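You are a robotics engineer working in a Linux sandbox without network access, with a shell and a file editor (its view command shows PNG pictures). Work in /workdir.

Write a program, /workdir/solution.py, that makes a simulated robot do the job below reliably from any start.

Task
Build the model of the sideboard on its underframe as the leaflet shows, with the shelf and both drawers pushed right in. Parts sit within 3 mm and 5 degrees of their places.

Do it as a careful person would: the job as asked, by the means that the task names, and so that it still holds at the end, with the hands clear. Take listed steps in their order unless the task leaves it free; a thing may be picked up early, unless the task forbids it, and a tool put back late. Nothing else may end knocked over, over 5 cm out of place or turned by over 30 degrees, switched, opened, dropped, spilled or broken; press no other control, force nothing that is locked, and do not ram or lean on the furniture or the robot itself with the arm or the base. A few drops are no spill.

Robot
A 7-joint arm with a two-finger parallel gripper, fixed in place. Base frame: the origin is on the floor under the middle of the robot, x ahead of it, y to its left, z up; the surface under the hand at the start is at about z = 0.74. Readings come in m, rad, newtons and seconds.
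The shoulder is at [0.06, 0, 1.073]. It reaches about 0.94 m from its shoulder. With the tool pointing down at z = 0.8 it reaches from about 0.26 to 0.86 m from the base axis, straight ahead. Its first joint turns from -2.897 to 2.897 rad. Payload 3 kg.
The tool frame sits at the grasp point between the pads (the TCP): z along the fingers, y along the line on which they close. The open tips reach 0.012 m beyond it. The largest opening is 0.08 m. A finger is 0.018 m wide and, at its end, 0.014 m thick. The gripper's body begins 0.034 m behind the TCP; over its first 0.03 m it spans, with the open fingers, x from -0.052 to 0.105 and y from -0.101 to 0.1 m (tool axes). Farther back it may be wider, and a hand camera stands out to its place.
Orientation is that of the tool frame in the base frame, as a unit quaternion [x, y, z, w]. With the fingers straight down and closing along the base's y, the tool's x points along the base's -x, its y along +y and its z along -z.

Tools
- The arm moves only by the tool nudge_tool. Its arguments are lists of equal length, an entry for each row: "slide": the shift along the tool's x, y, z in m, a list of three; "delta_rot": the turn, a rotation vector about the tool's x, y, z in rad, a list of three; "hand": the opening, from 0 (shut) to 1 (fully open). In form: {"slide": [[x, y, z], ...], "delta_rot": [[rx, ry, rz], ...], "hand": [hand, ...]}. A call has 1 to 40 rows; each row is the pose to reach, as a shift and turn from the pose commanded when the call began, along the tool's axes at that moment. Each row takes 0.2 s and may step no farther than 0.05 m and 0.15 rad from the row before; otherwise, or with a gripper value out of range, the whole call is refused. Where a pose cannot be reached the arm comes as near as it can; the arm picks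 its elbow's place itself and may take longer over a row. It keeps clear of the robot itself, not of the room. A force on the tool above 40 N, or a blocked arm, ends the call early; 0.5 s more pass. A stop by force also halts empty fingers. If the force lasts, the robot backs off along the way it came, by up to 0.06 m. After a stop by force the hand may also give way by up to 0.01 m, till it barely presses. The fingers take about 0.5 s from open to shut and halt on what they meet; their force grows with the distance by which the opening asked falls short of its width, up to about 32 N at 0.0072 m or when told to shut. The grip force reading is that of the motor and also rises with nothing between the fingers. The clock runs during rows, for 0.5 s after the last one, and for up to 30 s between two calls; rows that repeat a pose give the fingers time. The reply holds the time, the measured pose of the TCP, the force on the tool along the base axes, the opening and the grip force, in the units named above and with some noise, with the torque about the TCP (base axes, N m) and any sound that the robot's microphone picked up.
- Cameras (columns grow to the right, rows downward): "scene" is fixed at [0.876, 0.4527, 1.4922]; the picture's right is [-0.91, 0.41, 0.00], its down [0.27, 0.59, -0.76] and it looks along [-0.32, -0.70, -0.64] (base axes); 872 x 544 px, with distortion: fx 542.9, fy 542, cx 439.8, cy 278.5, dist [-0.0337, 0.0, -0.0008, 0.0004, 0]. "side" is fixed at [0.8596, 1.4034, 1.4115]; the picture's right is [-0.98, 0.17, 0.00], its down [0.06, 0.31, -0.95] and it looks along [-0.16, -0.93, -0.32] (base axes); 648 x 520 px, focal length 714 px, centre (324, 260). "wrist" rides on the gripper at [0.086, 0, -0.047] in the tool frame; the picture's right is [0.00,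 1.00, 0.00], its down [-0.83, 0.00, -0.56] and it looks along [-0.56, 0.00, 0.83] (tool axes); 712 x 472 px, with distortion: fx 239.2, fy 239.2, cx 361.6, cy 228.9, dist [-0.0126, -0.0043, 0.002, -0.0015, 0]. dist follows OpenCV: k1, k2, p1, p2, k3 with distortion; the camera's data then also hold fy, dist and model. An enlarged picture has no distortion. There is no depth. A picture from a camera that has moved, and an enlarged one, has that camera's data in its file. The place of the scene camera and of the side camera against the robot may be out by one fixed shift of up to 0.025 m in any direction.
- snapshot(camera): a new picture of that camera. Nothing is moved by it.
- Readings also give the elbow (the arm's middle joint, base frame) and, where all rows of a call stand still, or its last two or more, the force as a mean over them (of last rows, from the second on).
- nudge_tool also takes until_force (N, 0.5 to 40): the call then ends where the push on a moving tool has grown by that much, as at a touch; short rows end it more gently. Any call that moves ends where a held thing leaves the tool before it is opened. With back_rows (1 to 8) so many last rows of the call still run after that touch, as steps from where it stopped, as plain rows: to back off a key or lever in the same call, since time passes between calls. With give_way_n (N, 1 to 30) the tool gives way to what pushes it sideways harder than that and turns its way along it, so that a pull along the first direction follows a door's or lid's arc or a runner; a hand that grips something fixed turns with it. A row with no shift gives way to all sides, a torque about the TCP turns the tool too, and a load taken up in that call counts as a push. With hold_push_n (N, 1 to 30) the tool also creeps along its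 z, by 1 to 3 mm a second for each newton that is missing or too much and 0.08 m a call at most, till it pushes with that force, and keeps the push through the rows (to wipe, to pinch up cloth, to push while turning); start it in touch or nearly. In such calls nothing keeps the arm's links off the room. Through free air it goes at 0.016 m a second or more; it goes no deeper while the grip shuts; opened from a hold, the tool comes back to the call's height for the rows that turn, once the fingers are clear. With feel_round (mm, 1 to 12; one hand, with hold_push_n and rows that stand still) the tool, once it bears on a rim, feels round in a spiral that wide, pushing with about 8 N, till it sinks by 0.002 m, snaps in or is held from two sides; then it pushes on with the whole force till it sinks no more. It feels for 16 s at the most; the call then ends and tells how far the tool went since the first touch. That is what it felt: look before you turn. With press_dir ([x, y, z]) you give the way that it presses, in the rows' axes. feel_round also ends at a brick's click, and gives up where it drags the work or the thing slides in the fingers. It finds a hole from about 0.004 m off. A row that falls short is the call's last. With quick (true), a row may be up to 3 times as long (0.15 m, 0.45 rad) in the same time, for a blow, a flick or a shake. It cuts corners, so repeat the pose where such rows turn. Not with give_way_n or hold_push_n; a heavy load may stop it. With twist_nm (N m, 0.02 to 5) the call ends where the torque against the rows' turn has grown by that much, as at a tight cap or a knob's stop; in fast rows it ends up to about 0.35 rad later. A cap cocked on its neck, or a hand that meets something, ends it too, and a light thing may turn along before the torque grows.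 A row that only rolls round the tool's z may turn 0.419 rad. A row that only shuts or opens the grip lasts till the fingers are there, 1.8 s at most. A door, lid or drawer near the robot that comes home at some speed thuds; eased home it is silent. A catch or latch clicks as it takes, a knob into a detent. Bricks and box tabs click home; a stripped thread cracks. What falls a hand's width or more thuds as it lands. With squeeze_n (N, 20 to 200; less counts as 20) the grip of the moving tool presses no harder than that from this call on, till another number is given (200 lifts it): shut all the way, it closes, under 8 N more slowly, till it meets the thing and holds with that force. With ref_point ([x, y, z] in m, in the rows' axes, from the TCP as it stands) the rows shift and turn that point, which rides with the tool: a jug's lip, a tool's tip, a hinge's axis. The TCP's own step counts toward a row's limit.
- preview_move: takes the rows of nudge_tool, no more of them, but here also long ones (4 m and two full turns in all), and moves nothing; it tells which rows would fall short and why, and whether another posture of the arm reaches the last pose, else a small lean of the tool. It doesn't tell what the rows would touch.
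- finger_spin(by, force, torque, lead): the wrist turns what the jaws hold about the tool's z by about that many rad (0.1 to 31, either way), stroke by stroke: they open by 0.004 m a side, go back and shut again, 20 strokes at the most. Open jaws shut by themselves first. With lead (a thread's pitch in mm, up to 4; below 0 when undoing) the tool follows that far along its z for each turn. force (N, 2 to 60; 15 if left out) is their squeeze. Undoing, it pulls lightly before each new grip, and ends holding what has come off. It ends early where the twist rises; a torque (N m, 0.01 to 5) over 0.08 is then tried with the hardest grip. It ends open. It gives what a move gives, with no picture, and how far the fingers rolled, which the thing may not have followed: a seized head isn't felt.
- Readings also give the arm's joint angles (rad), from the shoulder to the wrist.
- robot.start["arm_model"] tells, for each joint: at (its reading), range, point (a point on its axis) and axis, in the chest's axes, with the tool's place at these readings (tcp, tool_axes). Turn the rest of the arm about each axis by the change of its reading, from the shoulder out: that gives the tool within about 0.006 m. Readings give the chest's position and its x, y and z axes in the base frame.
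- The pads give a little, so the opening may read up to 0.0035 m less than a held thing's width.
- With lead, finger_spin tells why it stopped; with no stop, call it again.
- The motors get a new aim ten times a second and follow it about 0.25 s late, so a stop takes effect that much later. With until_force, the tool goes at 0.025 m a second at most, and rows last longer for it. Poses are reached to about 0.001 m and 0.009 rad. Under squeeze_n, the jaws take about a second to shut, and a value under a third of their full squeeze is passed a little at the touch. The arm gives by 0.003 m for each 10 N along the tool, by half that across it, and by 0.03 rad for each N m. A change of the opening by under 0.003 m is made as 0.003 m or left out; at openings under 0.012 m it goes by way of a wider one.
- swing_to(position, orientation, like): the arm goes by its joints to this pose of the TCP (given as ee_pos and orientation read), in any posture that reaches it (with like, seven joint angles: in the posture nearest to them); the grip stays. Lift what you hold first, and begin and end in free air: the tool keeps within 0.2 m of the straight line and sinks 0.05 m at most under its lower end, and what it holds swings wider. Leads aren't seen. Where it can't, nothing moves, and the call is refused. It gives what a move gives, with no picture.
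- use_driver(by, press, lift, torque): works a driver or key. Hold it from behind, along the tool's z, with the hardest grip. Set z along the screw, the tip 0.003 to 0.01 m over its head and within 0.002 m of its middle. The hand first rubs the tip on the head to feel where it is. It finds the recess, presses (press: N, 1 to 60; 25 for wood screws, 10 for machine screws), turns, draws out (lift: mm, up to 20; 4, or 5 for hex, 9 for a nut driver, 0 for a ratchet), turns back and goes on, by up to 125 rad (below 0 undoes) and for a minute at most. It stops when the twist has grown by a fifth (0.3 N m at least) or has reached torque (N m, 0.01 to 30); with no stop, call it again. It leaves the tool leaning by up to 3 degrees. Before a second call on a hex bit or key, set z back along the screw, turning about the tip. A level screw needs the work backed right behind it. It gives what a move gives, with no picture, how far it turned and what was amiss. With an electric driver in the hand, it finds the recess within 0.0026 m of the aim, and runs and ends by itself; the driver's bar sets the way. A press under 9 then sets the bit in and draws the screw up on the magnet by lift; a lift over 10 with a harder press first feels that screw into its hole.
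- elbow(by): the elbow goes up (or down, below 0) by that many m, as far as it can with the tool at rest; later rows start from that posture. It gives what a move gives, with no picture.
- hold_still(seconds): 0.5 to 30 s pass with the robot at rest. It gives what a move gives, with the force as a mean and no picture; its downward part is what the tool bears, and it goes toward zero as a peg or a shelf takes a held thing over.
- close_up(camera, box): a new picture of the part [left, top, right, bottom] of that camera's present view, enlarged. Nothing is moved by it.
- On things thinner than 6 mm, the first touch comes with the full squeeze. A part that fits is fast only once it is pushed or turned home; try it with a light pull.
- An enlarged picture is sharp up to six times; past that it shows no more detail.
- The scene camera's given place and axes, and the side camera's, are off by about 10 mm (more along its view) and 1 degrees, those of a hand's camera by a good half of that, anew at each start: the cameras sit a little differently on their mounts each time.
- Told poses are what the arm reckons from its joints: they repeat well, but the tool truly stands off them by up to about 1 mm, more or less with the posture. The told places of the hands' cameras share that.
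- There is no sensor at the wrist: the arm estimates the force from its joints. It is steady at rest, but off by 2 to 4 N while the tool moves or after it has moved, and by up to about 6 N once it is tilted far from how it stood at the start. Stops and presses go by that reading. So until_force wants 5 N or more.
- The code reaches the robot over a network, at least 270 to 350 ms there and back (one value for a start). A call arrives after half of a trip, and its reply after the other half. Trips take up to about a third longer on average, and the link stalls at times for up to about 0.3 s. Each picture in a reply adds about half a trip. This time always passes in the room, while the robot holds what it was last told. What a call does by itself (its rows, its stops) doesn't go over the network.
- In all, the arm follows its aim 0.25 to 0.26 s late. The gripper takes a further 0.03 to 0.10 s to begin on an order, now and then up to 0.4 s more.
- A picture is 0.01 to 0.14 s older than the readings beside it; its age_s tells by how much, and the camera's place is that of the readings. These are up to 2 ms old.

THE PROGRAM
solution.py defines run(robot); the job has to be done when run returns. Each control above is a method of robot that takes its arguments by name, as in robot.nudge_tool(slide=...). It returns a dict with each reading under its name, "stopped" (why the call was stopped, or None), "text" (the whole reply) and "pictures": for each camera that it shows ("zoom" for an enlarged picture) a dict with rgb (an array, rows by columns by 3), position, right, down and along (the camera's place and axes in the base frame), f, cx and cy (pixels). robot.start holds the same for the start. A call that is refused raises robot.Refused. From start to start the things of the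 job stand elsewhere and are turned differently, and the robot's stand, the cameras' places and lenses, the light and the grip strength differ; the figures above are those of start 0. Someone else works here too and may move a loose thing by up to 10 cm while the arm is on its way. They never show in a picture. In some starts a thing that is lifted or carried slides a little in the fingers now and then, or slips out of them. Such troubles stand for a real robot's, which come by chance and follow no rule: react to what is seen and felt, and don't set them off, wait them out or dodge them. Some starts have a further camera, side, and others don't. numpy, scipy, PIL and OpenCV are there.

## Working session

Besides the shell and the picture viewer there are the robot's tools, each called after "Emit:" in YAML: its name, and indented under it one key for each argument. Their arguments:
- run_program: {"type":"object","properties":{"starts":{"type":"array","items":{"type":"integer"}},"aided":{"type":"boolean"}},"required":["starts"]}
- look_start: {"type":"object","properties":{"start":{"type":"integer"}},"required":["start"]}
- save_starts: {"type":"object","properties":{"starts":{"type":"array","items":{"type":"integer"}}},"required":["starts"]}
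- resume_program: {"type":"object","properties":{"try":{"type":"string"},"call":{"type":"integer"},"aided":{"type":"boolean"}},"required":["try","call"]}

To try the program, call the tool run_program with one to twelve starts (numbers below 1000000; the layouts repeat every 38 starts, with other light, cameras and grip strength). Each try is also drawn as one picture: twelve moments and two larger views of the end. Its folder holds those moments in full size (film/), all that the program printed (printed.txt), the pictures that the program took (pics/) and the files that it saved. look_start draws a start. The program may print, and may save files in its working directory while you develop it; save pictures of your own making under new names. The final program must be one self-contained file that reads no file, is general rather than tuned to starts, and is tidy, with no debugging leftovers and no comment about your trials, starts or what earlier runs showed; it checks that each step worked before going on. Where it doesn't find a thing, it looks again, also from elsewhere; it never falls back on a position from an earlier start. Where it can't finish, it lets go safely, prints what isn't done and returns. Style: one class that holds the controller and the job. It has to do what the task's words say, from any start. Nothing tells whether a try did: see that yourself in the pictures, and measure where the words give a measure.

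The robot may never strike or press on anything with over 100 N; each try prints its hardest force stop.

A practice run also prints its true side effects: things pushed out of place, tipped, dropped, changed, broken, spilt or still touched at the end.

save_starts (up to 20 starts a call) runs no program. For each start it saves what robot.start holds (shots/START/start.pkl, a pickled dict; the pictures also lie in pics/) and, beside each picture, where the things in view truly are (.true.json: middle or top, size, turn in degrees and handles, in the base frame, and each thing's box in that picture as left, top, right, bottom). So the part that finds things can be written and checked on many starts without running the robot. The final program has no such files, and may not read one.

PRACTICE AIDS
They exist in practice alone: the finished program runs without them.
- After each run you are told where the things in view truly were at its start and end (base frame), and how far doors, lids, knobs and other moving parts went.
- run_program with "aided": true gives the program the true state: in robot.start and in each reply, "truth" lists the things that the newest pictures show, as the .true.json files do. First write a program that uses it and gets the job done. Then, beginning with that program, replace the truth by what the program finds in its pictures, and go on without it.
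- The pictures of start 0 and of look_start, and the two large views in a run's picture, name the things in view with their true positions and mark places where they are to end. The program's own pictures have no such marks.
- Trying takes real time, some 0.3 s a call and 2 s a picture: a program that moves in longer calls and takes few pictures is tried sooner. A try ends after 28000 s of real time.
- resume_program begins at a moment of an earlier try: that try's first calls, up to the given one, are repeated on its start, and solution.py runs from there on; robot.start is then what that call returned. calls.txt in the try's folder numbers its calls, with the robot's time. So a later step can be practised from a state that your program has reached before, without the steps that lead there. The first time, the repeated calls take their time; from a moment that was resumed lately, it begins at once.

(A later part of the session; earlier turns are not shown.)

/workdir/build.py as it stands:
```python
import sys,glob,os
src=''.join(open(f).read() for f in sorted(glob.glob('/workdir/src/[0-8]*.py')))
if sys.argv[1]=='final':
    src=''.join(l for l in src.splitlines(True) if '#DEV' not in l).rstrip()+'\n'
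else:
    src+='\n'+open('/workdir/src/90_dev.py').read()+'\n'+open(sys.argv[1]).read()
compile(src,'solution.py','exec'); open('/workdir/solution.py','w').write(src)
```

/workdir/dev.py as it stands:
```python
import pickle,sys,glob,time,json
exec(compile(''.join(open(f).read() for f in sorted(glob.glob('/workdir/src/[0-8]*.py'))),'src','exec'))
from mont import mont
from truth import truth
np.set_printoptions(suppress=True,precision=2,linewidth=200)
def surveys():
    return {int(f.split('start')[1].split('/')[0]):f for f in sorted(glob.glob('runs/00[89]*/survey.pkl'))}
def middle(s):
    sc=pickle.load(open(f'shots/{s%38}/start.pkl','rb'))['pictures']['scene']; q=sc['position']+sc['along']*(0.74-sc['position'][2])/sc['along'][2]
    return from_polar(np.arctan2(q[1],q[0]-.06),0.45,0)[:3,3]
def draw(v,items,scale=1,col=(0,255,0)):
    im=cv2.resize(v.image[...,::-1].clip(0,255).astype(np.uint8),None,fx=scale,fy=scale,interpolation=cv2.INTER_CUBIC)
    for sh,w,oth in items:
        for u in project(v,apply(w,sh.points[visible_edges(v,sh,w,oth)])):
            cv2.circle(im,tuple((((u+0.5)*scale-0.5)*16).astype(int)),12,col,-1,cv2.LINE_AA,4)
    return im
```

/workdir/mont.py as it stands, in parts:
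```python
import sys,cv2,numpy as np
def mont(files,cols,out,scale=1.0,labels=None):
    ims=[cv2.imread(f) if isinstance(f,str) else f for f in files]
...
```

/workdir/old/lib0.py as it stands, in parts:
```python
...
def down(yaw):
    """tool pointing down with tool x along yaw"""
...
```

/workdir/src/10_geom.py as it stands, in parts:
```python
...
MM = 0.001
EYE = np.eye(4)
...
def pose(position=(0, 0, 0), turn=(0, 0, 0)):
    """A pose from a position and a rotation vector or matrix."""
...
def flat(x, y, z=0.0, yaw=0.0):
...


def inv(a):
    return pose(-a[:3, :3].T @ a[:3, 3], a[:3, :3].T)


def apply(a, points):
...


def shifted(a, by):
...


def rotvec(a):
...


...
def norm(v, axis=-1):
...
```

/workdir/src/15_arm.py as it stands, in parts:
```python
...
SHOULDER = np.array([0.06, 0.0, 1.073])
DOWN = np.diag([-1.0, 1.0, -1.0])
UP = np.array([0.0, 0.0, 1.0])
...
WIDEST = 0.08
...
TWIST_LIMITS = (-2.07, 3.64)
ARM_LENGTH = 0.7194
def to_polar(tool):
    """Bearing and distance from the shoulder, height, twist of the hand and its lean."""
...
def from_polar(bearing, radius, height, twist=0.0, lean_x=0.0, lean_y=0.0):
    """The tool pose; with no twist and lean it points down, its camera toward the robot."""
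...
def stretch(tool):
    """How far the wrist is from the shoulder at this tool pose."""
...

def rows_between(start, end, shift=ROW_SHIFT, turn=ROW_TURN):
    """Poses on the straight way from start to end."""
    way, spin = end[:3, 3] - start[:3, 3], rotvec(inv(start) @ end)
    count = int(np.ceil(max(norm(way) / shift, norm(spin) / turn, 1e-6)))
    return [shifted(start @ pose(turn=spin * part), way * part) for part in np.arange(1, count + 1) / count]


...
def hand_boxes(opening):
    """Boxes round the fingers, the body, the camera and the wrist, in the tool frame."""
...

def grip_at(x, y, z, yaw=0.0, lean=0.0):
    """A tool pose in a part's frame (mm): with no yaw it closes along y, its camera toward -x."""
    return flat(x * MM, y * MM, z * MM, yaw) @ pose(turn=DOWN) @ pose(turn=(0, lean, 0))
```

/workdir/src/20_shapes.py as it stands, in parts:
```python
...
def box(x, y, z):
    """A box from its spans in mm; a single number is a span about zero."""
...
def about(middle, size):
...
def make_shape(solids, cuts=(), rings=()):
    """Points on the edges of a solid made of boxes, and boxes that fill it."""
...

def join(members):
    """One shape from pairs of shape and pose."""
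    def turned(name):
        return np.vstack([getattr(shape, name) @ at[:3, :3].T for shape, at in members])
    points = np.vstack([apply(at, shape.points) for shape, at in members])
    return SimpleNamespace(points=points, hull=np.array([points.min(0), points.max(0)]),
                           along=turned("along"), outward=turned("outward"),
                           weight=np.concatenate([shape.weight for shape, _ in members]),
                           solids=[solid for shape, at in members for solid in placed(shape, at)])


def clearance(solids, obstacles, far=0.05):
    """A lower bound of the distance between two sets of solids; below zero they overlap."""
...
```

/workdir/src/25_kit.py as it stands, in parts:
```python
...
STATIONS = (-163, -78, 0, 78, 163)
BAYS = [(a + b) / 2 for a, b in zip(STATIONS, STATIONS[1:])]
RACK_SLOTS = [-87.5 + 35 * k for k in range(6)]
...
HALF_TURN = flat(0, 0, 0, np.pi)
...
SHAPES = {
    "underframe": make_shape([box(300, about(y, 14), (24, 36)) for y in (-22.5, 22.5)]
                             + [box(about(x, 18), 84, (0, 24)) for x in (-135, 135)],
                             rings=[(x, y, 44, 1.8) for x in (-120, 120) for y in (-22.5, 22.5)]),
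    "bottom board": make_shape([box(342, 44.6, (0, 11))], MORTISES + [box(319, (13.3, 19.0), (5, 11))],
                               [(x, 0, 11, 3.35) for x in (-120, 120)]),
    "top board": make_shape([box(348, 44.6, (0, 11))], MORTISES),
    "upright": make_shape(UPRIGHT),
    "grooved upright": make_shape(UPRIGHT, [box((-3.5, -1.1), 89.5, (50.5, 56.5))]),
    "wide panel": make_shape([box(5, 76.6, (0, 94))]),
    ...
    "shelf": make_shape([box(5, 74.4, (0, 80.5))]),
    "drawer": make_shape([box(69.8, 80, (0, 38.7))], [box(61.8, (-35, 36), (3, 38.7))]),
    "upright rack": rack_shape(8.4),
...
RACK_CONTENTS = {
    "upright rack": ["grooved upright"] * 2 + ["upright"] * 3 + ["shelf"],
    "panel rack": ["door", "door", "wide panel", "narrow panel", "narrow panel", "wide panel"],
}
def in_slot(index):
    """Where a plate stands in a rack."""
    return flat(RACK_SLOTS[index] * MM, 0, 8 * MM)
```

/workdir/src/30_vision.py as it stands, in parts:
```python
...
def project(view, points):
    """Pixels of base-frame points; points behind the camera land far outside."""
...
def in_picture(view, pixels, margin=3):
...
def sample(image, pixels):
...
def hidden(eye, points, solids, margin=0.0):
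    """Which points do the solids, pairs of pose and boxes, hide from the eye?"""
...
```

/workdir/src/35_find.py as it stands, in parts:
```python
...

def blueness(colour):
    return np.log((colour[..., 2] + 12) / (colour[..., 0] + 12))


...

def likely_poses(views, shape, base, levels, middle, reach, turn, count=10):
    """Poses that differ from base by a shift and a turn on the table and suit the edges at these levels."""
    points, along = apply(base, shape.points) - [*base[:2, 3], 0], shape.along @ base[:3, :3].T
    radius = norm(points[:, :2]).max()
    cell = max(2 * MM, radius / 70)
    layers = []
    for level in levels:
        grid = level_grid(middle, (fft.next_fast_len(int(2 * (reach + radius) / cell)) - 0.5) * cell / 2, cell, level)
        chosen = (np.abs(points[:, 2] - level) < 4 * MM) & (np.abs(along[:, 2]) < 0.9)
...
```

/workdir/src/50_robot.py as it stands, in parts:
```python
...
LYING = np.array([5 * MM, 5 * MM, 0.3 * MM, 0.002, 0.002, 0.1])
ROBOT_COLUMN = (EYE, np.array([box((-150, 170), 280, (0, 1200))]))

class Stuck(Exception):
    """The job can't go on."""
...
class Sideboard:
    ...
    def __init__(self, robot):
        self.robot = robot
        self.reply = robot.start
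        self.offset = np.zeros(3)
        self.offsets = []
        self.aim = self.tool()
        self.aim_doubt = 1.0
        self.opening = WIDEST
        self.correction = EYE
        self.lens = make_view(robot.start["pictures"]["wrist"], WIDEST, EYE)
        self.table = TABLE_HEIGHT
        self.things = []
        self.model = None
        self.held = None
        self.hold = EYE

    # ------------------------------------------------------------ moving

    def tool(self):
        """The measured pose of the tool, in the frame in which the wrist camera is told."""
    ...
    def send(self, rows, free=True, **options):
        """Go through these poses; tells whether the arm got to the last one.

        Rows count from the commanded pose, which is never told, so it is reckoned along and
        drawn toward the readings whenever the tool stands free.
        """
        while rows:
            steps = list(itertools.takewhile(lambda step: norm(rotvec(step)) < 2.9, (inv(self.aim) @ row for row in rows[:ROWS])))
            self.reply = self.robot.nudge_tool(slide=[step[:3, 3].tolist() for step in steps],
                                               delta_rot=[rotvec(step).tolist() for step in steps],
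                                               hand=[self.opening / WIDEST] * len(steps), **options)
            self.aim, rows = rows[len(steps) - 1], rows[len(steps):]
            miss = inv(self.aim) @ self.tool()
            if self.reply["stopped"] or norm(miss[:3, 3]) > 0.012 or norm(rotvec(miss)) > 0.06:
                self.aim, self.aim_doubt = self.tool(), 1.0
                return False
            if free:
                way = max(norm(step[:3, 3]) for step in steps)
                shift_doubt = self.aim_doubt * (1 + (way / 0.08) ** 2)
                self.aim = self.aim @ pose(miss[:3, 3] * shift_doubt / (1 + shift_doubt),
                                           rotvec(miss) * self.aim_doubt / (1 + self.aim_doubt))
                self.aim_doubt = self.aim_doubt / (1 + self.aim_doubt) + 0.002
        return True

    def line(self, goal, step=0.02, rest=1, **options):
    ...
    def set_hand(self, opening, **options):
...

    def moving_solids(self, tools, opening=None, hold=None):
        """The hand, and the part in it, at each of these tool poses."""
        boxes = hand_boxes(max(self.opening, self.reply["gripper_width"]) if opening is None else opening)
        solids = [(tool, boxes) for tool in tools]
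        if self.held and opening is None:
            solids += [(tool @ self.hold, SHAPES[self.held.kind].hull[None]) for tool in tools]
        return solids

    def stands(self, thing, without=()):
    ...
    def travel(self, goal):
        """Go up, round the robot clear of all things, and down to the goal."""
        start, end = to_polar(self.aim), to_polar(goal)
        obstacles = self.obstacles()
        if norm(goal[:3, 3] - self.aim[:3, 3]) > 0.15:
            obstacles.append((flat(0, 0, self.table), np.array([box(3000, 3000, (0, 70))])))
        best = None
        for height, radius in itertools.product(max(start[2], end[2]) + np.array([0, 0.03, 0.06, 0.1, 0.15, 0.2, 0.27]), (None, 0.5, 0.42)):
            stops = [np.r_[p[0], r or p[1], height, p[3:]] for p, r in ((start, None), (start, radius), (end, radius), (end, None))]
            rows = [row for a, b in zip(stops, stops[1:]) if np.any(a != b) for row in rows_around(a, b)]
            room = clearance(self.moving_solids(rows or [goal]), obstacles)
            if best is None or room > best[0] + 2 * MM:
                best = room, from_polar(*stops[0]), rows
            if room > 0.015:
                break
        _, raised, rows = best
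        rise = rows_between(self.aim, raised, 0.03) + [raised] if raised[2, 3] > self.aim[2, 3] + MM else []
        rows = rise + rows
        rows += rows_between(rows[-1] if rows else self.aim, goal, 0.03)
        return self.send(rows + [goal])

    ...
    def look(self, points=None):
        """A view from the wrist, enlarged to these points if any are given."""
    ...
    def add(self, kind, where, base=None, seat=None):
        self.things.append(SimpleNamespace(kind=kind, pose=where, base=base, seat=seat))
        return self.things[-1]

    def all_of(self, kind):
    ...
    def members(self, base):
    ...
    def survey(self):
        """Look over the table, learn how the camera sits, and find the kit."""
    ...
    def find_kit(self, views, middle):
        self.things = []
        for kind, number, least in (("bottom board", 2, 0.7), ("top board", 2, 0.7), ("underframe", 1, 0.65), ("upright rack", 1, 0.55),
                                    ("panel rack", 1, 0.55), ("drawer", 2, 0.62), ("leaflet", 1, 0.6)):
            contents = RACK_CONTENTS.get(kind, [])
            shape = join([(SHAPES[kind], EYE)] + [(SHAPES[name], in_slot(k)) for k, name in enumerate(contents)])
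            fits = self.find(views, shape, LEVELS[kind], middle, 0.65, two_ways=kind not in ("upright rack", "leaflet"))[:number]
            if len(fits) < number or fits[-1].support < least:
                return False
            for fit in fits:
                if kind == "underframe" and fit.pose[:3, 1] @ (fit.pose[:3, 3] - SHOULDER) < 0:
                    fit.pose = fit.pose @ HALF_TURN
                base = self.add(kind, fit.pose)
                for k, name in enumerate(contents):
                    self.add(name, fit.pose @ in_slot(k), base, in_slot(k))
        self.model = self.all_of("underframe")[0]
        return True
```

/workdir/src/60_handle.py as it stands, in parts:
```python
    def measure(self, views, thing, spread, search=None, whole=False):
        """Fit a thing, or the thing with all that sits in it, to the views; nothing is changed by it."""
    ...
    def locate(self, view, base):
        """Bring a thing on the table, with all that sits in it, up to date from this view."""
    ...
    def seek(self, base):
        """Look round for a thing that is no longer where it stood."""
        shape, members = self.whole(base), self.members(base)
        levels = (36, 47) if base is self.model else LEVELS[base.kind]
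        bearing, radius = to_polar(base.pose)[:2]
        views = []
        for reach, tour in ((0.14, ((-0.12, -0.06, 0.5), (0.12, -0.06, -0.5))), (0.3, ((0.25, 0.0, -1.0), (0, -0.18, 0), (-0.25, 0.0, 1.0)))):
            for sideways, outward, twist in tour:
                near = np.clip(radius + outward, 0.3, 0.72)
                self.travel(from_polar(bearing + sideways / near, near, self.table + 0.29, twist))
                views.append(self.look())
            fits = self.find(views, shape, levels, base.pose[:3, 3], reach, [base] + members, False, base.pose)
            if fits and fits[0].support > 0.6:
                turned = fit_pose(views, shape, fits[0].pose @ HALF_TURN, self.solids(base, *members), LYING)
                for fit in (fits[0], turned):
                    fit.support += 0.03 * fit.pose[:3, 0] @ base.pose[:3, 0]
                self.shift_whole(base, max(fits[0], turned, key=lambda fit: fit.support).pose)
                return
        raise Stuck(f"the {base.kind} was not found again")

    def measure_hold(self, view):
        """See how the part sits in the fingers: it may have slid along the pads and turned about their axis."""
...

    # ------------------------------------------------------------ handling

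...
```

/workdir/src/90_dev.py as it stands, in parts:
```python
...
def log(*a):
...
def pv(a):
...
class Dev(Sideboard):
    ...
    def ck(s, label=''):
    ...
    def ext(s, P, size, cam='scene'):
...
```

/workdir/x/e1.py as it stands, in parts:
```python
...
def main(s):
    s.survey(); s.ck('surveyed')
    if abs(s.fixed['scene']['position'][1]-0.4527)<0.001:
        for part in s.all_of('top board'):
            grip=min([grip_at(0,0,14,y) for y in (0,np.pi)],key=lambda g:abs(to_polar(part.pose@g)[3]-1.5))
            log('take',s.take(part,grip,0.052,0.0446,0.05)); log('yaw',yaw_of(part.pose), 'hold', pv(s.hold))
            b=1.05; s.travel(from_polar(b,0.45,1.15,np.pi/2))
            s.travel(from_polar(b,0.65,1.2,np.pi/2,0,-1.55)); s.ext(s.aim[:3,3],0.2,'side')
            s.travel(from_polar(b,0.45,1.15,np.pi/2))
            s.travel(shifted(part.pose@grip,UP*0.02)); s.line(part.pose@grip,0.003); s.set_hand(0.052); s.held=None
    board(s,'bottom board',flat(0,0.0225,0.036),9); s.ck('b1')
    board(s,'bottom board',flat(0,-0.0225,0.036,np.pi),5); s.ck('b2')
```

```bash
cd /workdir && python3 mont.py v/a.png 2 0.9 runs/003_start2/pics/00[1-6]_zoom.png && python3 -c "
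import cv2; print(cv2.imread('v/a.png').shape)"
```

```text
(1470, 1570, 3)
```

View /workdir/v/a.png

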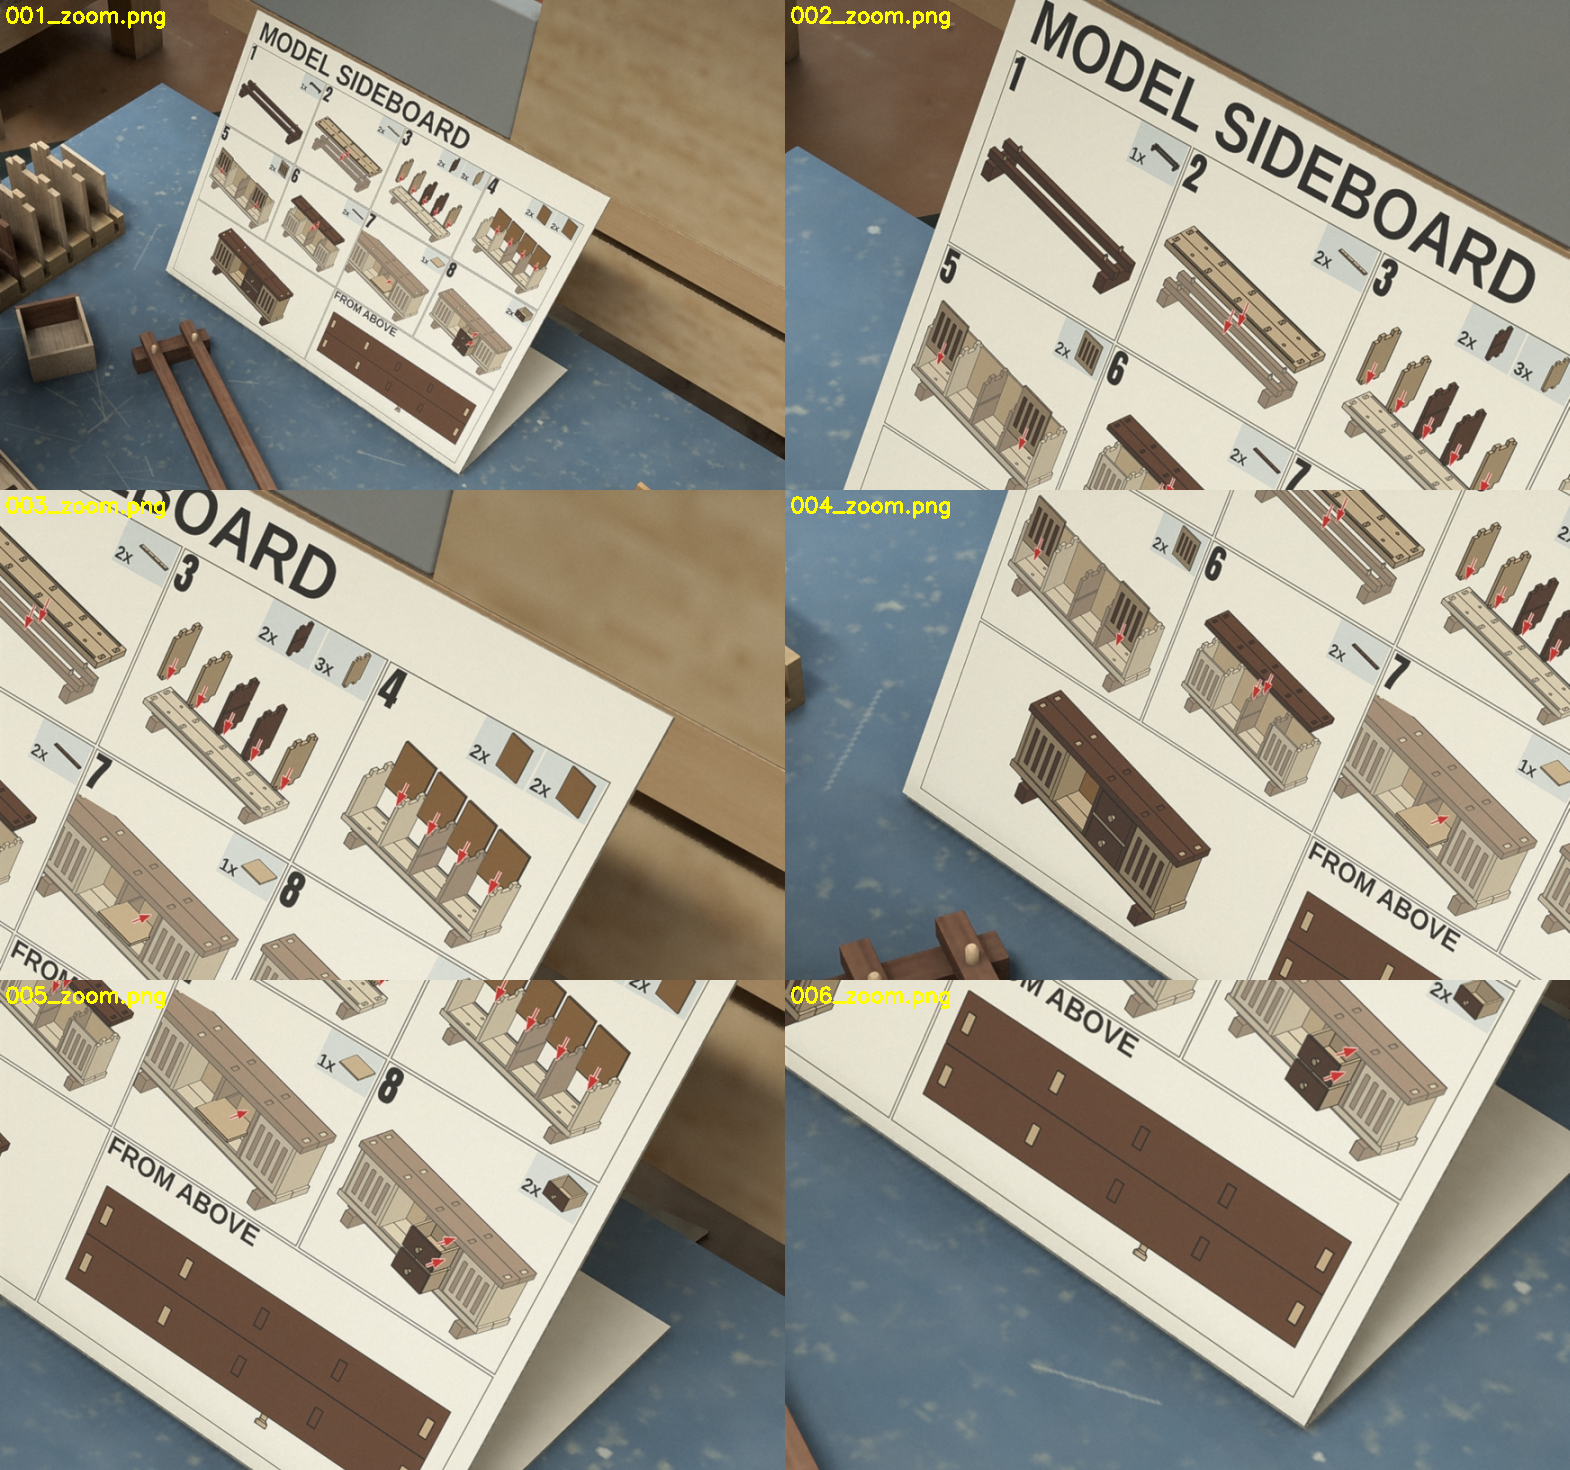

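```bash
cd /workdir && cp -r src old/src_a && python3 - <<'EOF'
import re
def sub(f, a, b):
    s=open(f).read(); assert s.count(a)==1, (f, a, s.count(a)); open(f,'w').write(s.replace(a,b))
sub('src/15_arm.py','''def rows_between(''','''def within_reach(tool):
    """The pose, drawn toward the robot if the arm is too short for it."""
    outward = (tool[:3, 3] - SHOULDER) * (1, 1, 0)
    return shifted(tool, -outward / norm(outward) * 1.1 * max(0, stretch(tool) - ARM_LENGTH + 0.006))


def strain(tool):
    """Zero where the arm gets to this pose with ease, above one where it may not."""
    twist = to_polar(tool)[3]
    return (max(0, stretch(tool) - ARM_LENGTH + 0.02) / 0.012
            + max(0, TWIST_LIMITS[0] + 0.3 - twist, twist - TWIST_LIMITS[1] + 0.3) / 0.4)


def rows_between(''')
sub('src/15_arm.py','''def grip_at(x, y, z, yaw=0.0, lean=0.0):
    """A tool pose in a part's frame (mm): with no yaw it closes along y, its camera toward -x."""
    return flat(x * MM, y * MM, z * MM, yaw) @ pose(turn=DOWN) @ pose(turn=(0, lean, 0))

''','''def tool_at(x, y, z, yaw=0, lean=0):
    """A tool pose in a thing's frame (mm, degrees).

    With no yaw it closes along y, its camera toward -x; a lean above zero lifts the camera.
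    """
    return at_mm(x, y, z, yaw) @ pose(turn=DOWN) @ pose(turn=(0, np.radians(lean), 0))


def make_grip(tool, width, spare):
    return SimpleNamespace(pose=tool, width=width * MM, opening=min((width + spare) * MM, WIDEST))
''')
sub('src/10_geom.py','''def inv(a):''','''def at_mm(x, y, z, degrees=0):
    return flat(x * MM, y * MM, z * MM, np.radians(degrees))


def inv(a):''')
sub('src/20_shapes.py','''def join(members):''','''def corners(shape):
    return np.array(list(itertools.product(*shape.hull.T)))


def apart(shape, a, b):
    """How far a shape's corners move, at most, from one pose to another."""
    return norm(apply(a, corners(shape)) - apply(b, corners(shape))).max()


def join(members):''')
sub('src/25_kit.py','''make_shape([box(69.8, 80, (0, 38.7))], [box(61.8, (-35, 36), (3, 38.7))]),''','''make_shape([box(69.8, 80, (0, 38.7)), box(5, (-50, -40), about(19.35, 5))], [box(61.8, (-35, 36), (3, 38.7))]),''')
sub('src/25_kit.py','''    return flat(RACK_SLOTS[index] * MM, 0, 8 * MM)
''','''    return at_mm(RACK_SLOTS[index], 0, 8)


def board_grips(depth, off_middle=0):
    """Across the board, the finger tips so many mm below its top."""
    return [make_grip(tool_at(x, 0, 23 - depth, yaw), 44.6, 7.4) for yaw in (0, 180) for x in {off_middle, -off_middle}]


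def face_grips(kind):
    """On a plate's two faces, from above."""
    thickness, height = (7, 79) if "upright" in kind else (5, 78)
    return [make_grip(tool_at(0, 0, height, yaw), thickness, 9) for yaw in (90, -90)]


def edge_grips(kind):
    """On a plate's two edges, leaning so that the arm reaches farther."""
    width, height = (61, 109.5) if "upright" in kind else (np.ptp(SHAPES[kind].hull[:, 1]) / MM, 88)
    inward = 0.2 * ("upright" in kind)
    return [make_grip(tool_at(side * inward * lean, 0, height, 90 + 90 * -side, lean), width, 10)
            for side in (-1, 1) for lean in (15, 20, 25, 30, 35)]


SHELF_LEVEL = pose(turn=[[0, 1, 0], [0, 0, -1], [-1, 0, 0]])
SHELF_GRIPS = [make_grip(tool_at(0, 0, 68.5, 180, 45), 74.4, 10)]
DRAWER_GRIPS = [make_grip(tool_at(0, -32, 33, 90, -lean), 69.8, 11) for lean in (15, 8)]
DRAWER_SHIFT_GRIPS = [make_grip(tool_at(0, y, 33, yaw, lean), 69.8, 11) for yaw in (90, -90) for y in (0, -25, 25) for lean in (0, 20, -20)]
BAY_DEPTH = 80.9 * MM
''')
sub('src/35_find.py','''def blueness(colour):''','''def brightness(views, points, others):
    """The mean brightness of each row of points, over the views that show them all."""
    found = []
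    for view in views:
        pixels = project(view, points)
        if in_picture(view, pixels).all() and not hidden(view.pose[:3, 3], points.reshape(-1, 3), view.hand + others).any():
            found.append(sample(view.image, pixels).mean((1, 2)) / norm(points[0, 0] - view.pose[:3, 3]) ** 4)
    return np.sum(found, 0) if found else np.ones(len(points))


def blueness(colour):''')
sub('src/50_robot.py','''        self.hold = EYE

''','''        self.hold = EYE
        self.grip = None
        self.ground = None

''')
sub('src/50_robot.py','''            miss = inv(self.aim) @ self.tool()
''','''            miss = inv(self.aim) @ self.tool()
            if self.held and not self.opening and self.reply["gripper_width"] < self.grip.width / 3:
                self.aim, self.aim_doubt = self.tool(), 1.0
                raise Lost
''')
sub('src/50_robot.py','''    def moving_solids(self, tools, opening=None, hold=None):
        """The hand, and the part in it, at each of these tool poses."""
        boxes = hand_boxes(max(self.opening, self.reply["gripper_width"]) if opening is None else opening)
        solids = [(tool, boxes) for tool in tools]
        if self.held and opening is None:
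            solids += [(tool @ self.hold, SHAPES[self.held.kind].hull[None]) for tool in tools]
        return solids
''','''    def moving_solids(self, tools):
        """The hand at each of these tool poses, and the part in it with room to slide down."""
        boxes = hand_boxes(max(self.opening, self.reply["gripper_width"]))
        solids = [(tool, boxes) for tool in tools]
        if self.held:
            solids += [(shifted(tool @ self.hold, -UP * 0.015), SHAPES[self.held.kind].hull[None]) for tool in tools]
        return solids
''')
sub('src/50_robot.py','''            rows = [row for a, b''','''            rows = [within_reach(row) for a, b''')
sub('src/50_robot.py','''best = room, from_polar(*stops[0]), rows''','''best = room, within_reach(from_polar(*stops[0])), rows''')
sub('src/50_robot.py','''                base = self.add(kind, fit.pose)
''','''                base = self.add(kind, fit.pose)
                if kind == "drawer":
                    self.tell_front(views, base)
''')
sub('src/50_robot.py','''        self.model = self.all_of("underframe")[0]
        return True
''','''        self.model = self.all_of("underframe")[0]
        feet = np.vstack([apply(thing.pose, corners(SHAPES[thing.kind]))[:, :2] for thing in self.things if thing.kind != "leaflet"])
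        self.ground = cv2.convexHull(feet.astype(np.float32))
        return True

    def tell_front(self, views, drawer):
        """Turn what is known of a drawer so that its dark wall is its front."""
        rims = np.array([[(x, y, 39) for x in range(-24, 25, 4)] for y in (-37.5, 37.5)]) * MM
        front, back = brightness(views, apply(drawer.pose, rims), self.solids(drawer))
        log('     front %.2f' % (front / back))  #DEV
        if front > back:
            drawer.pose = drawer.pose @ HALF_TURN
''')
s=open('src/60_handle.py').read()
s=s[:s.index('    # ------------------------------------------------------------ handling')]
s=s.replace('''key=lambda fit: fit.support).pose)
''','''key=lambda fit: fit.support).pose)
                if base.kind == "drawer":
                    self.tell_front(views, base)
''')
open('src/60_handle.py','w').write(s)
sub('src/35_find.py','''def likely_poses''','''def likely_poses''')
sub('src/50_robot.py','''ROBOT_COLUMN =''','''TAPS = [(0, 0)] + [(radius * MM * np.cos(angle), radius * MM * np.sin(angle))
                   for radius, count in ((1.3, 4), (2.2, 8)) for angle in np.arange(count) * 2 * np.pi / count]
ROBOT_COLUMN =''')
EOF
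cat > src/65_handle.py <<'EOF'
    # ------------------------------------------------------------ handling

    def effort(self, tool, opening, *without):
        """Near zero where the arm gets to this pose with ease and the hand has room, above one where not."""
        room = clearance([(tool, hand_boxes(opening))], self.obstacles(*without)[:-1])
        return (max(strain(tool), strain(shifted(tool, UP * 0.07))) + 0.03 * abs(to_polar(tool)[3])
                + max(0, 4 * MM - room) / (4 * MM) + 0.1 * max(0, 0.02 - room) / 0.02)

    def take(self, part, grip):
        """Look at a part from above its grip, close on it and lift it; tells whether that worked."""
        base = part.base or part
        self.opening = grip.opening
        self.travel(within_reach(shifted(part.pose @ grip.pose, UP * 0.07)))
        view = self.look(apply(base.pose, SHAPES[base.kind].points) if base is not part else None)
        if not self.locate(view, base):
            self.seek(base)
            return False
        if base is not part:
            part.pose = self.measure([view], part, np.array([0.3 * MM, 2 * MM, 0.2 * MM, 0.002, 0.004, 0.004])).pose
        goal = part.pose @ grip.pose
        depth = apply(part.pose, corners(SHAPES[part.kind]))[:, 2].max() - goal[2, 3] + 0.015
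        self.line(shifted(goal, UP * (depth + 4 * MM)))
        if self.line(goal, 4 * MM, until_force=9):
            self.set_hand(0)
            if abs(self.reply["gripper_width"] - grip.width + 1.5 * MM) < 2.6 * MM:
                off = inv(self.tool()) @ goal
                self.hold = pose(off[:3, 3] * (1, 0, 1), rotvec(off) * (0, 1, 0)) @ inv(grip.pose)
                self.held, self.grip, part.base = part, grip, None
                self.line(shifted(self.aim, UP * 0.05), 0.012)
                self.measure_hold(self.look())
                return True
            self.set_hand(grip.opening)
        self.line(shifted(self.aim, UP * 0.05))
        return False

    def carrying(self, where):
        """The tool pose that puts the part in the hand at this pose."""
        return where @ inv(self.hold)

    def sight(self, base, seat, aside):
        """From beside the seat, see both the part in the hand and the thing that is to take it."""
        for _ in range(3):
            self.travel(self.carrying(base.pose @ shifted(seat, aside)))
            view = self.look()
            self.measure_hold(view)
            if self.locate(view, base):
                return
            self.seek(base)
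        raise Stuck(f"the {base.kind} can't be made out")

    def steady(self, goal):
        """Go to the goal, and turn off it and back till the tool's attitude is right for the part in it."""
        self.line(goal)
        levers = apply(self.hold, corners(SHAPES[self.held.kind]))
        for _ in range(4):
            error = rotvec(inv(goal) @ self.tool())
            if norm(np.cross(error, levers)).max() < 0.65 * MM:
                break
            self.send([goal @ pose(turn=-error / norm(error) * 0.012)] + [goal] * 2)

    def height_over(self, target):
        """How far the part in the hand has still to sink, at its highest corner."""
        points = corners(SHAPES[self.held.kind])
        return (apply(self.tool() @ self.hold, points) - apply(target, points))[:, 2].max()

    def enter(self, target, rim):
        """Tap round till the part is past a rim of its seat; gives where the seat proved to be."""
        def over(spot, height):
            return self.carrying(shifted(spot, UP * (rim + height)))

        if not self.line(over(target, 3 * MM), 8 * MM, 0, until_force=9):
            return None
        self.steady(over(target, 2.5 * MM))
        for x, y in TAPS:
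            spot = target @ flat(x, y)
            lift = [over(spot, 2 * MM)] * 3 if x or y else []
            self.send(lift + [over(spot, height * MM) for height in (0.5, -1.5, -3, -3)], free=False)
            log('     TAP %s rim %.1f at %.1f %.1f left %.1f' % (self.held.kind, rim / MM, x / MM, y / MM, (self.height_over(target) - rim) / MM))  #DEV
            if self.height_over(target) < rim - 1.4 * MM:
                return spot
        return None

    def lower(self, base, seat, rims, aside, rest=0.0):
        """Lower the part in the hand into its seat and let go; tells whether it went in.

        rims are the heights (mm) over the seat at which it has to find its way, rest where it is let go.
        """
        part, rest = self.held, (rest + 0.3) * MM
        for _ in range(3):
            self.sight(base, seat, np.add(aside, (0, 0, rims[0] + 28)) * MM)
            target = base.pose @ seat
            self.line(self.carrying(shifted(target, UP * (rims[0] + 25) * MM)), 0.025, 0)
            for rim in rims:
                target = self.enter(target, rim * MM)
                if target is None:
                    break
            else:
                self.line(self.carrying(shifted(target, UP * rest)), 2 * MM, free=False, until_force=8)
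                self.measure_hold(self.look())
                log('     LEFT %.1f' % ((self.height_over(target) - rest) / MM))  #DEV
                if self.height_over(target) < rest + 1.6 * MM:
                    self.let_go(base, seat)
                    return True
            self.line(shifted(self.aim, UP * (rims[0] * MM + 0.02 - self.height_over(base.pose @ seat))), 0.01, free=False)
        return False

    def let_go(self, base=None, seat=None, away=UP * 0.07):
        part = self.held
        part.pose, part.base, part.seat = self.tool() @ self.hold, base, seat
        self.set_hand(self.grip.opening)
        self.held = None
        self.line(within_reach(shifted(self.aim, away)), 0.015)

    def sits_well(self, part, spread, search):
        """Look at a part that was let go and tell whether it is in its seat."""
        view = self.look()
        part.pose = part.base.pose @ part.seat
        self.locate(view, part.base)
        fit = self.measure([view], part, np.array(spread) * MM, np.array(search) * MM)
        off = apart(SHAPES[part.kind], fit.pose, part.pose)
        log('     SITS %s off %.1f sup %.2f' % (part.kind, off / MM, fit.support))  #DEV
        if off > 2.2 * MM:
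            part.pose = fit.pose
        return fit.support > 0.5 and off <= 2.2 * MM

    def free_spot(self, radius, yaw=0.0):
        """A pose on the table with this much room round it, its y away from the robot but for the yaw."""
        obstacles = self.obstacles()[:-1]
        spots = [flat(*from_polar(bearing, distance, 0)[:2, 3], self.table, bearing - np.pi / 2 + yaw)
                 for bearing in to_polar(self.model.pose)[0] + np.arange(-1, 1.01, 0.08) for distance in np.arange(0.4, 0.65, 0.03)]

        def merit(spot):
            inside = cv2.pointPolygonTest(self.ground, tuple(spot[:2, 3]), True)
            room = clearance([(spot, np.array([box(1, 1, (0, 200))]))], obstacles, 0.2)
            return min(inside + 0.03, room, radius + 0.04) - 0.02 * norm(spot[:3, 3] - self.aim[:3, 3])
        return max(spots, key=merit)

    def set_down(self):
        """Put the part in the hand away: a plate into the nearest free slot of its rack, anything else on the table."""
        part = self.held
        racks = [rack for kind, contents in RACK_CONTENTS.items() if part.kind in contents for rack in self.all_of(kind)]
        if racks:
            rack = racks[0]
            seats = [in_slot(k) @ turn for k in range(6) for turn in (EYE, HALF_TURN)
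                     if all(abs(other.seat[0, 3] - in_slot(k)[0, 3]) > 0.01 for other in self.members(rack))]
            seat = min(seats, key=lambda seat: self.effort(self.carrying(rack.pose @ seat), self.grip.opening) + 8 * seat[0, 3])
            if not self.lower(rack, seat, (22,), (0, 0, 0)):
                raise Stuck(f"the {part.kind} doesn't go into its rack")
            part.pose = rack.pose @ seat
            return
        spot = self.free_spot(0.12) if part.kind == "drawer" else part.home
        self.travel(self.carrying(shifted(spot, UP * 0.04)))
        self.measure_hold(self.look())
        self.line(self.carrying(shifted(spot, UP * 0.3 * MM)), 4 * MM, free=False, until_force=7)
        self.let_go()
        part.pose = spot

    def bring_near(self, part):
        """Move a part that can't be gripped as its seat asks to a place where it can."""
        grips = DRAWER_SHIFT_GRIPS if part.kind == "drawer" else edge_grips(part.kind) if part.base else board_grips(9)
        grip = min(grips, key=lambda grip: self.effort(part.pose @ grip.pose, grip.opening, part) + 0.5 * (1 + grip.pose[2, 2]))
        if self.take(part, grip):
            self.set_down()

EOF
cat > src/70_job.py <<'EOF'
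    # ------------------------------------------------------------ the steps of the leaflet

    def mount(self, kind, seats, grips, put_in):
        """Fetch a part of this kind and put it into one of the seats, anew if it doesn't sit well."""
        parts = [part for part in self.all_of(kind) if part.base is not self.model]
        for _ in range(8):
            def effort(part, grip):
                return self.effort(part.pose @ grip.pose, grip.opening, part)

            part, seat, grip = min(itertools.product(parts, seats, grips), key=lambda option: (
                effort(*option[::2]) + to_polar(option[0].pose)[1] + strain(self.model.pose @ option[1] @ option[2].pose)
                + 0.05 * abs(to_polar(self.model.pose @ option[1] @ option[2].pose)[3])))
            parts = [part]
            log('MOUNT', kind, 'effort %.2f' % effort(part, grip), 'polar', to_polar(part.pose @ grip.pose))  #DEV
            try:
                if effort(part, grip) > 1.2 and part.base is not self.model and part.pose is not part.eased:
                    self.bring_near(part)
                    part.eased = part.pose
                elif self.take(part, grip):
                    if put_in(part, seat):
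                        return
                    if self.held:
                        self.set_down()
            except Lost:
                self.recover(part)
        raise Stuck(f"a {kind} could not be put in")

    def recover(self, part):
        raise Stuck(f"the {part.kind} slipped out of the fingers")

    def fit_board(self, kind, y):
        """The second board of a pair is let go early, since the first is in the fingers' way."""
        top, second = kind == "top board", y < 0
        seats = [at_mm(0, y, 133, yaw) for yaw in (0, 180)] if top else [at_mm(0, y, 36, 180 * second)]
        depth = 4.5 if second else 9

        def put_in(part, seat):
            return (self.lower(self.model, seat, (10.5 if top else 8,), (0, -95 - y, 0), depth + 0.3 if second else 0)
                    and self.sits_well(part, (0.5, 0.5, 2, 10, 10, 4), (0, 0, 6, 0, 40, 0)))
        self.mount(kind, seats, board_grips(depth, 17 if top and not second else 0), put_in)

    def fit_upright(self, kind, x, yaws):
        def put_in(part, seat):
            return (self.lower(self.model, seat, (10.5,), (-11 if x > 0 else 11, 0, 0))
                    and self.sits_well(part, (0.5, 0.5, 1, 5, 15, 10), (0, 0, 0, 0, 80, 0)))
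        self.mount(kind, [at_mm(x, 0, 36.5, yaw) for yaw in yaws], face_grips(kind), put_in)

    def fit_panel(self, kind, x, y, yaws):
        def put_in(part, seat):
            return (self.lower(self.model, seat, (92, 6), (0, -np.sign(y) * 11, 0))
                    and self.sits_well(part, (0.5, 0.7, 1, 5, 15, 6), (0, 0, 0, 0, 130, 0)))
        self.mount(kind, [at_mm(x, y, 41, yaw) for yaw in yaws], face_grips(kind), put_in)

    def level_shelf(self):
        """Rest the shelf's far edge on the table and sink the hand, so that the shelf swings up in the fingers."""
        spot = self.free_spot(0.11) @ at_mm(0, 30, 0)
        pivot, hand = inv(self.hold)[:3, 3], (spot @ tool_at(0, 0, 0, 90))[:3, :3]

        def shelf_at(slope):
            return spot @ pose(turn=(-slope, 0, 0)) @ at_mm(0, 0, 2.5) @ SHELF_LEVEL

        slopes = np.linspace(np.arcsin(-self.hold[2, 2]), np.radians(17), 16)
        rows = [pose(apply(shelf_at(slope), pivot), hand) for slope in slopes]
        self.travel(shifted(rows[0], UP * 0.03))
        self.line(shifted(rows[0], UP * 2 * MM), 5 * MM, until_force=8)
        self.send(rows + rows[-1:], free=False)
        self.hold = inv(self.tool()) @ shelf_at(slopes[-1])
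        self.line(shifted(self.aim, UP * 0.05), 0.012)
        self.measure_hold(self.look())

    def shove(self, view, point):
        """How far the model has been pushed back or tipped at this point of it."""
        fit = self.measure([view], self.model, np.array([1 * MM, 4 * MM, 1 * MM, 0.03, 0.002, 0.02]), (0, 5 * MM, 0, 0.04, 0, 0), whole=True)
        return apply(inv(self.model.pose) @ fit.pose, point)[1] - point[1]

    def slide_in(self, seat):
        """Slide the part in the hand into its bay as far as the hand can go, and let go."""
        def before(way, x=0.0, z=0.0):
            return self.carrying(self.model.pose @ shifted(seat, (x, -way, z)))

        for x, z in TAPS[:9]:
            x, z = 0.7 * z, 0.7 * x + 0.3 * MM
            self.sight(self.model, seat, (0, -BAY_DEPTH - 0.02, 0)) if not (x or z - 0.3 * MM) else None
            self.line(before(BAY_DEPTH + 7 * MM, x, z))
            view = self.look()
            self.measure_hold(view)
            self.locate(view, self.model)
            self.steady(before(BAY_DEPTH + 3 * MM, x, z))
            self.line(before(BAY_DEPTH - 4 * MM, x, z), 2 * MM, free=False)
            view, hold = self.look(), self.hold
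            self.measure_hold(view)
            shove = self.shove(view, seat[:3, 3] * (1, 0, 1) - (0, 0.045, 0))
            log('     SLIDE at %.1f %.1f shove %.1f held %.1f' % (x / MM, z / MM, shove / MM, apart(SHAPES[self.held.kind], hold, self.hold) / MM))  #DEV
            self.ext(apply(self.model.pose, seat[:3, 3] * (1, 0, 1) - (0, 0.045, 0)), 0.1)  #DEV
            if shove < 1.5 * MM and apart(SHAPES[self.held.kind], hold, self.hold) < 2 * MM:
                break
        else:
            self.line(before(BAY_DEPTH + 0.025))
            return False
        others, fingers = self.solids(), hand_boxes(WIDEST)
        way = next((way for way in np.arange(20, 60) * MM if clearance([(before(way), fingers)], others) > 2.5 * MM), 0.06)
        log('     way %.1f' % (way / MM))  #DEV
        self.line(before(way, x, z), 4 * MM, free=False, until_force=10)
        self.let_go(self.model, seat, self.model.pose[:3, :3] @ (0, -0.02, 0.04))
        return True

    def push_home(self, part, point):
        """Push a part right in with the tips of the shut fingers, at this point of it (mm)."""
        spot = apply(part.seat, np.array(point) * MM)
        along = np.abs(part.seat[1, :3])

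        def before(way):
            return self.model.pose @ flat(*spot - (0, way, 0)) @ tool_at(0, 0, 0, 90, -30) @ at_mm(9, 0, -12)

        def way_left():
            view = self.look()
            self.locate(view, self.model)
            part.pose = self.measure([view], part, np.r_[0.5 * MM + 4 * MM * along, 0.01, 0.01, 0.01], np.r_[6 * MM * along, 0, 0, 0]).pose
            log('     WAY %s' % pv(inv(self.model.pose) @ part.pose @ inv(part.seat)))  #DEV
            return (part.seat - inv(self.model.pose) @ part.pose)[1, 3]

        self.opening = 0
        left = (part.seat - inv(self.model.pose) @ part.pose)[1, 3]
        self.line(shifted(before(left + 0.015), UP * 0.04))
        left = way_left()
        for beyond in (1.2, 2.2, 3.2):
            self.line(before(left + 0.012))
            self.line(before(-beyond * MM), 3 * MM, free=False, until_force=12)
            self.ext(apply(self.model.pose, spot), 0.1)  #DEV
            part.pose = self.model.pose @ part.seat
            self.line(shifted(before(0.04), UP * 0.02))
            left = way_left()
            if abs(left) < 1.3 * MM:
                part.pose = self.model.pose @ part.seat
                return True
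        raise Stuck(f"the {part.kind} doesn't go right in")

    def fit_shelf(self):
        def put_in(part, seat):
            self.level_shelf()
            self.ck('shelf level')  #DEV
            return self.slide_in(seat) and self.push_home(part, (0.7, 0, 80.5))
        self.mount("shelf", [at_mm(BAYS[2], 36.15, 89.2) @ SHELF_LEVEL], SHELF_GRIPS, put_in)

    def fit_drawer(self, z):
        def put_in(part, seat):
            return self.slide_in(seat) and self.push_home(part, (0, -50, 19.35))
        self.mount("drawer", [at_mm(BAYS[2], -3.85, z)], DRAWER_GRIPS, put_in)

    def steps(self):
        """The leaflet's steps in their order: a name, a method and its arguments."""
        sides = (("back", 22.5), ("front", -22.5))
        return ([(f"{side} bottom board", self.fit_board, "bottom board", y) for side, y in sides]
                + [("grooved upright", self.fit_upright, "grooved upright", STATIONS[k], [yaw]) for k, yaw in ((2, 180), (3, 0))]
                + [("upright", self.fit_upright, "upright", STATIONS[k], (0, 180)) for k in (1, 0, 4)]
                + [("back panel", self.fit_panel, f"{size} panel", x, 38.65, (90, -90))
                   for size, x in zip(("wide", "narrow", "narrow", "wide"), BAYS)]
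                + [("door", self.fit_panel, "door", x, -38.65, [90]) for x in BAYS[::3]]
                + [(f"{side} top board", self.fit_board, "top board", y) for side, y in sides]
                + [("shelf", self.fit_shelf), ("lower drawer", self.fit_drawer, 47), ("upper drawer", self.fit_drawer, 91.7)])

    def build(self):
        steps = self.steps()
        try:
            if self.model is None:  #DEV
                self.survey(); self.ck('surveyed')  #DEV
            while self.done < len(steps):
                name, method, *arguments = steps[self.done]
                log('STEP', self.done, name)  #DEV
                method(*arguments)
                self.done += 1
                self.ck('done %d' % self.done)  #DEV
            print("The sideboard is built.")
        except (Stuck, self.robot.Refused) as trouble:
            print(f"Stopped: {trouble}. Not done: {', '.join(step[0] for step in steps[self.done:])}.")
EOF
python3 - <<'EOF'
def sub(f, a, b):
    s=open(f).read(); assert s.count(a)==1, (f, a, s.count(a)); open(f,'w').write(s.replace(a,b))
sub('/workdir/src/50_robot.py','''        self.ground = None
''','''        self.ground = None
        self.done = 0
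''')
sub('/workdir/src/50_robot.py','pose=where, base=base, seat=seat))','pose=where, home=where, eased=None, base=base, seat=seat))')
sub('/workdir/dev.py','from mont','log=print\nfrom mont')
EOF
cat > x/full.py <<'EOF'
def main(s):
    s.build()
    s.ext(s.model.pose[:3,3]+[0,0,0.08],0.22)
EOF
python3 build.py x/full.py && time python3 t_find.py 0 1 2 6
```

```text
start 0:      front 1.45
     front 0.62
True maxerr 1.3 33s
start 1:      front 0.60
     front 0.65
True maxerr 2.5 33s
start 2:      front 0.67
     front 0.71
True maxerr 1.5 32s
start 6:      front 0.67
     front 0.56
True maxerr 2.5 33s
real	2m15.584s
user	2m40.966s
sys	0m4.642s
```

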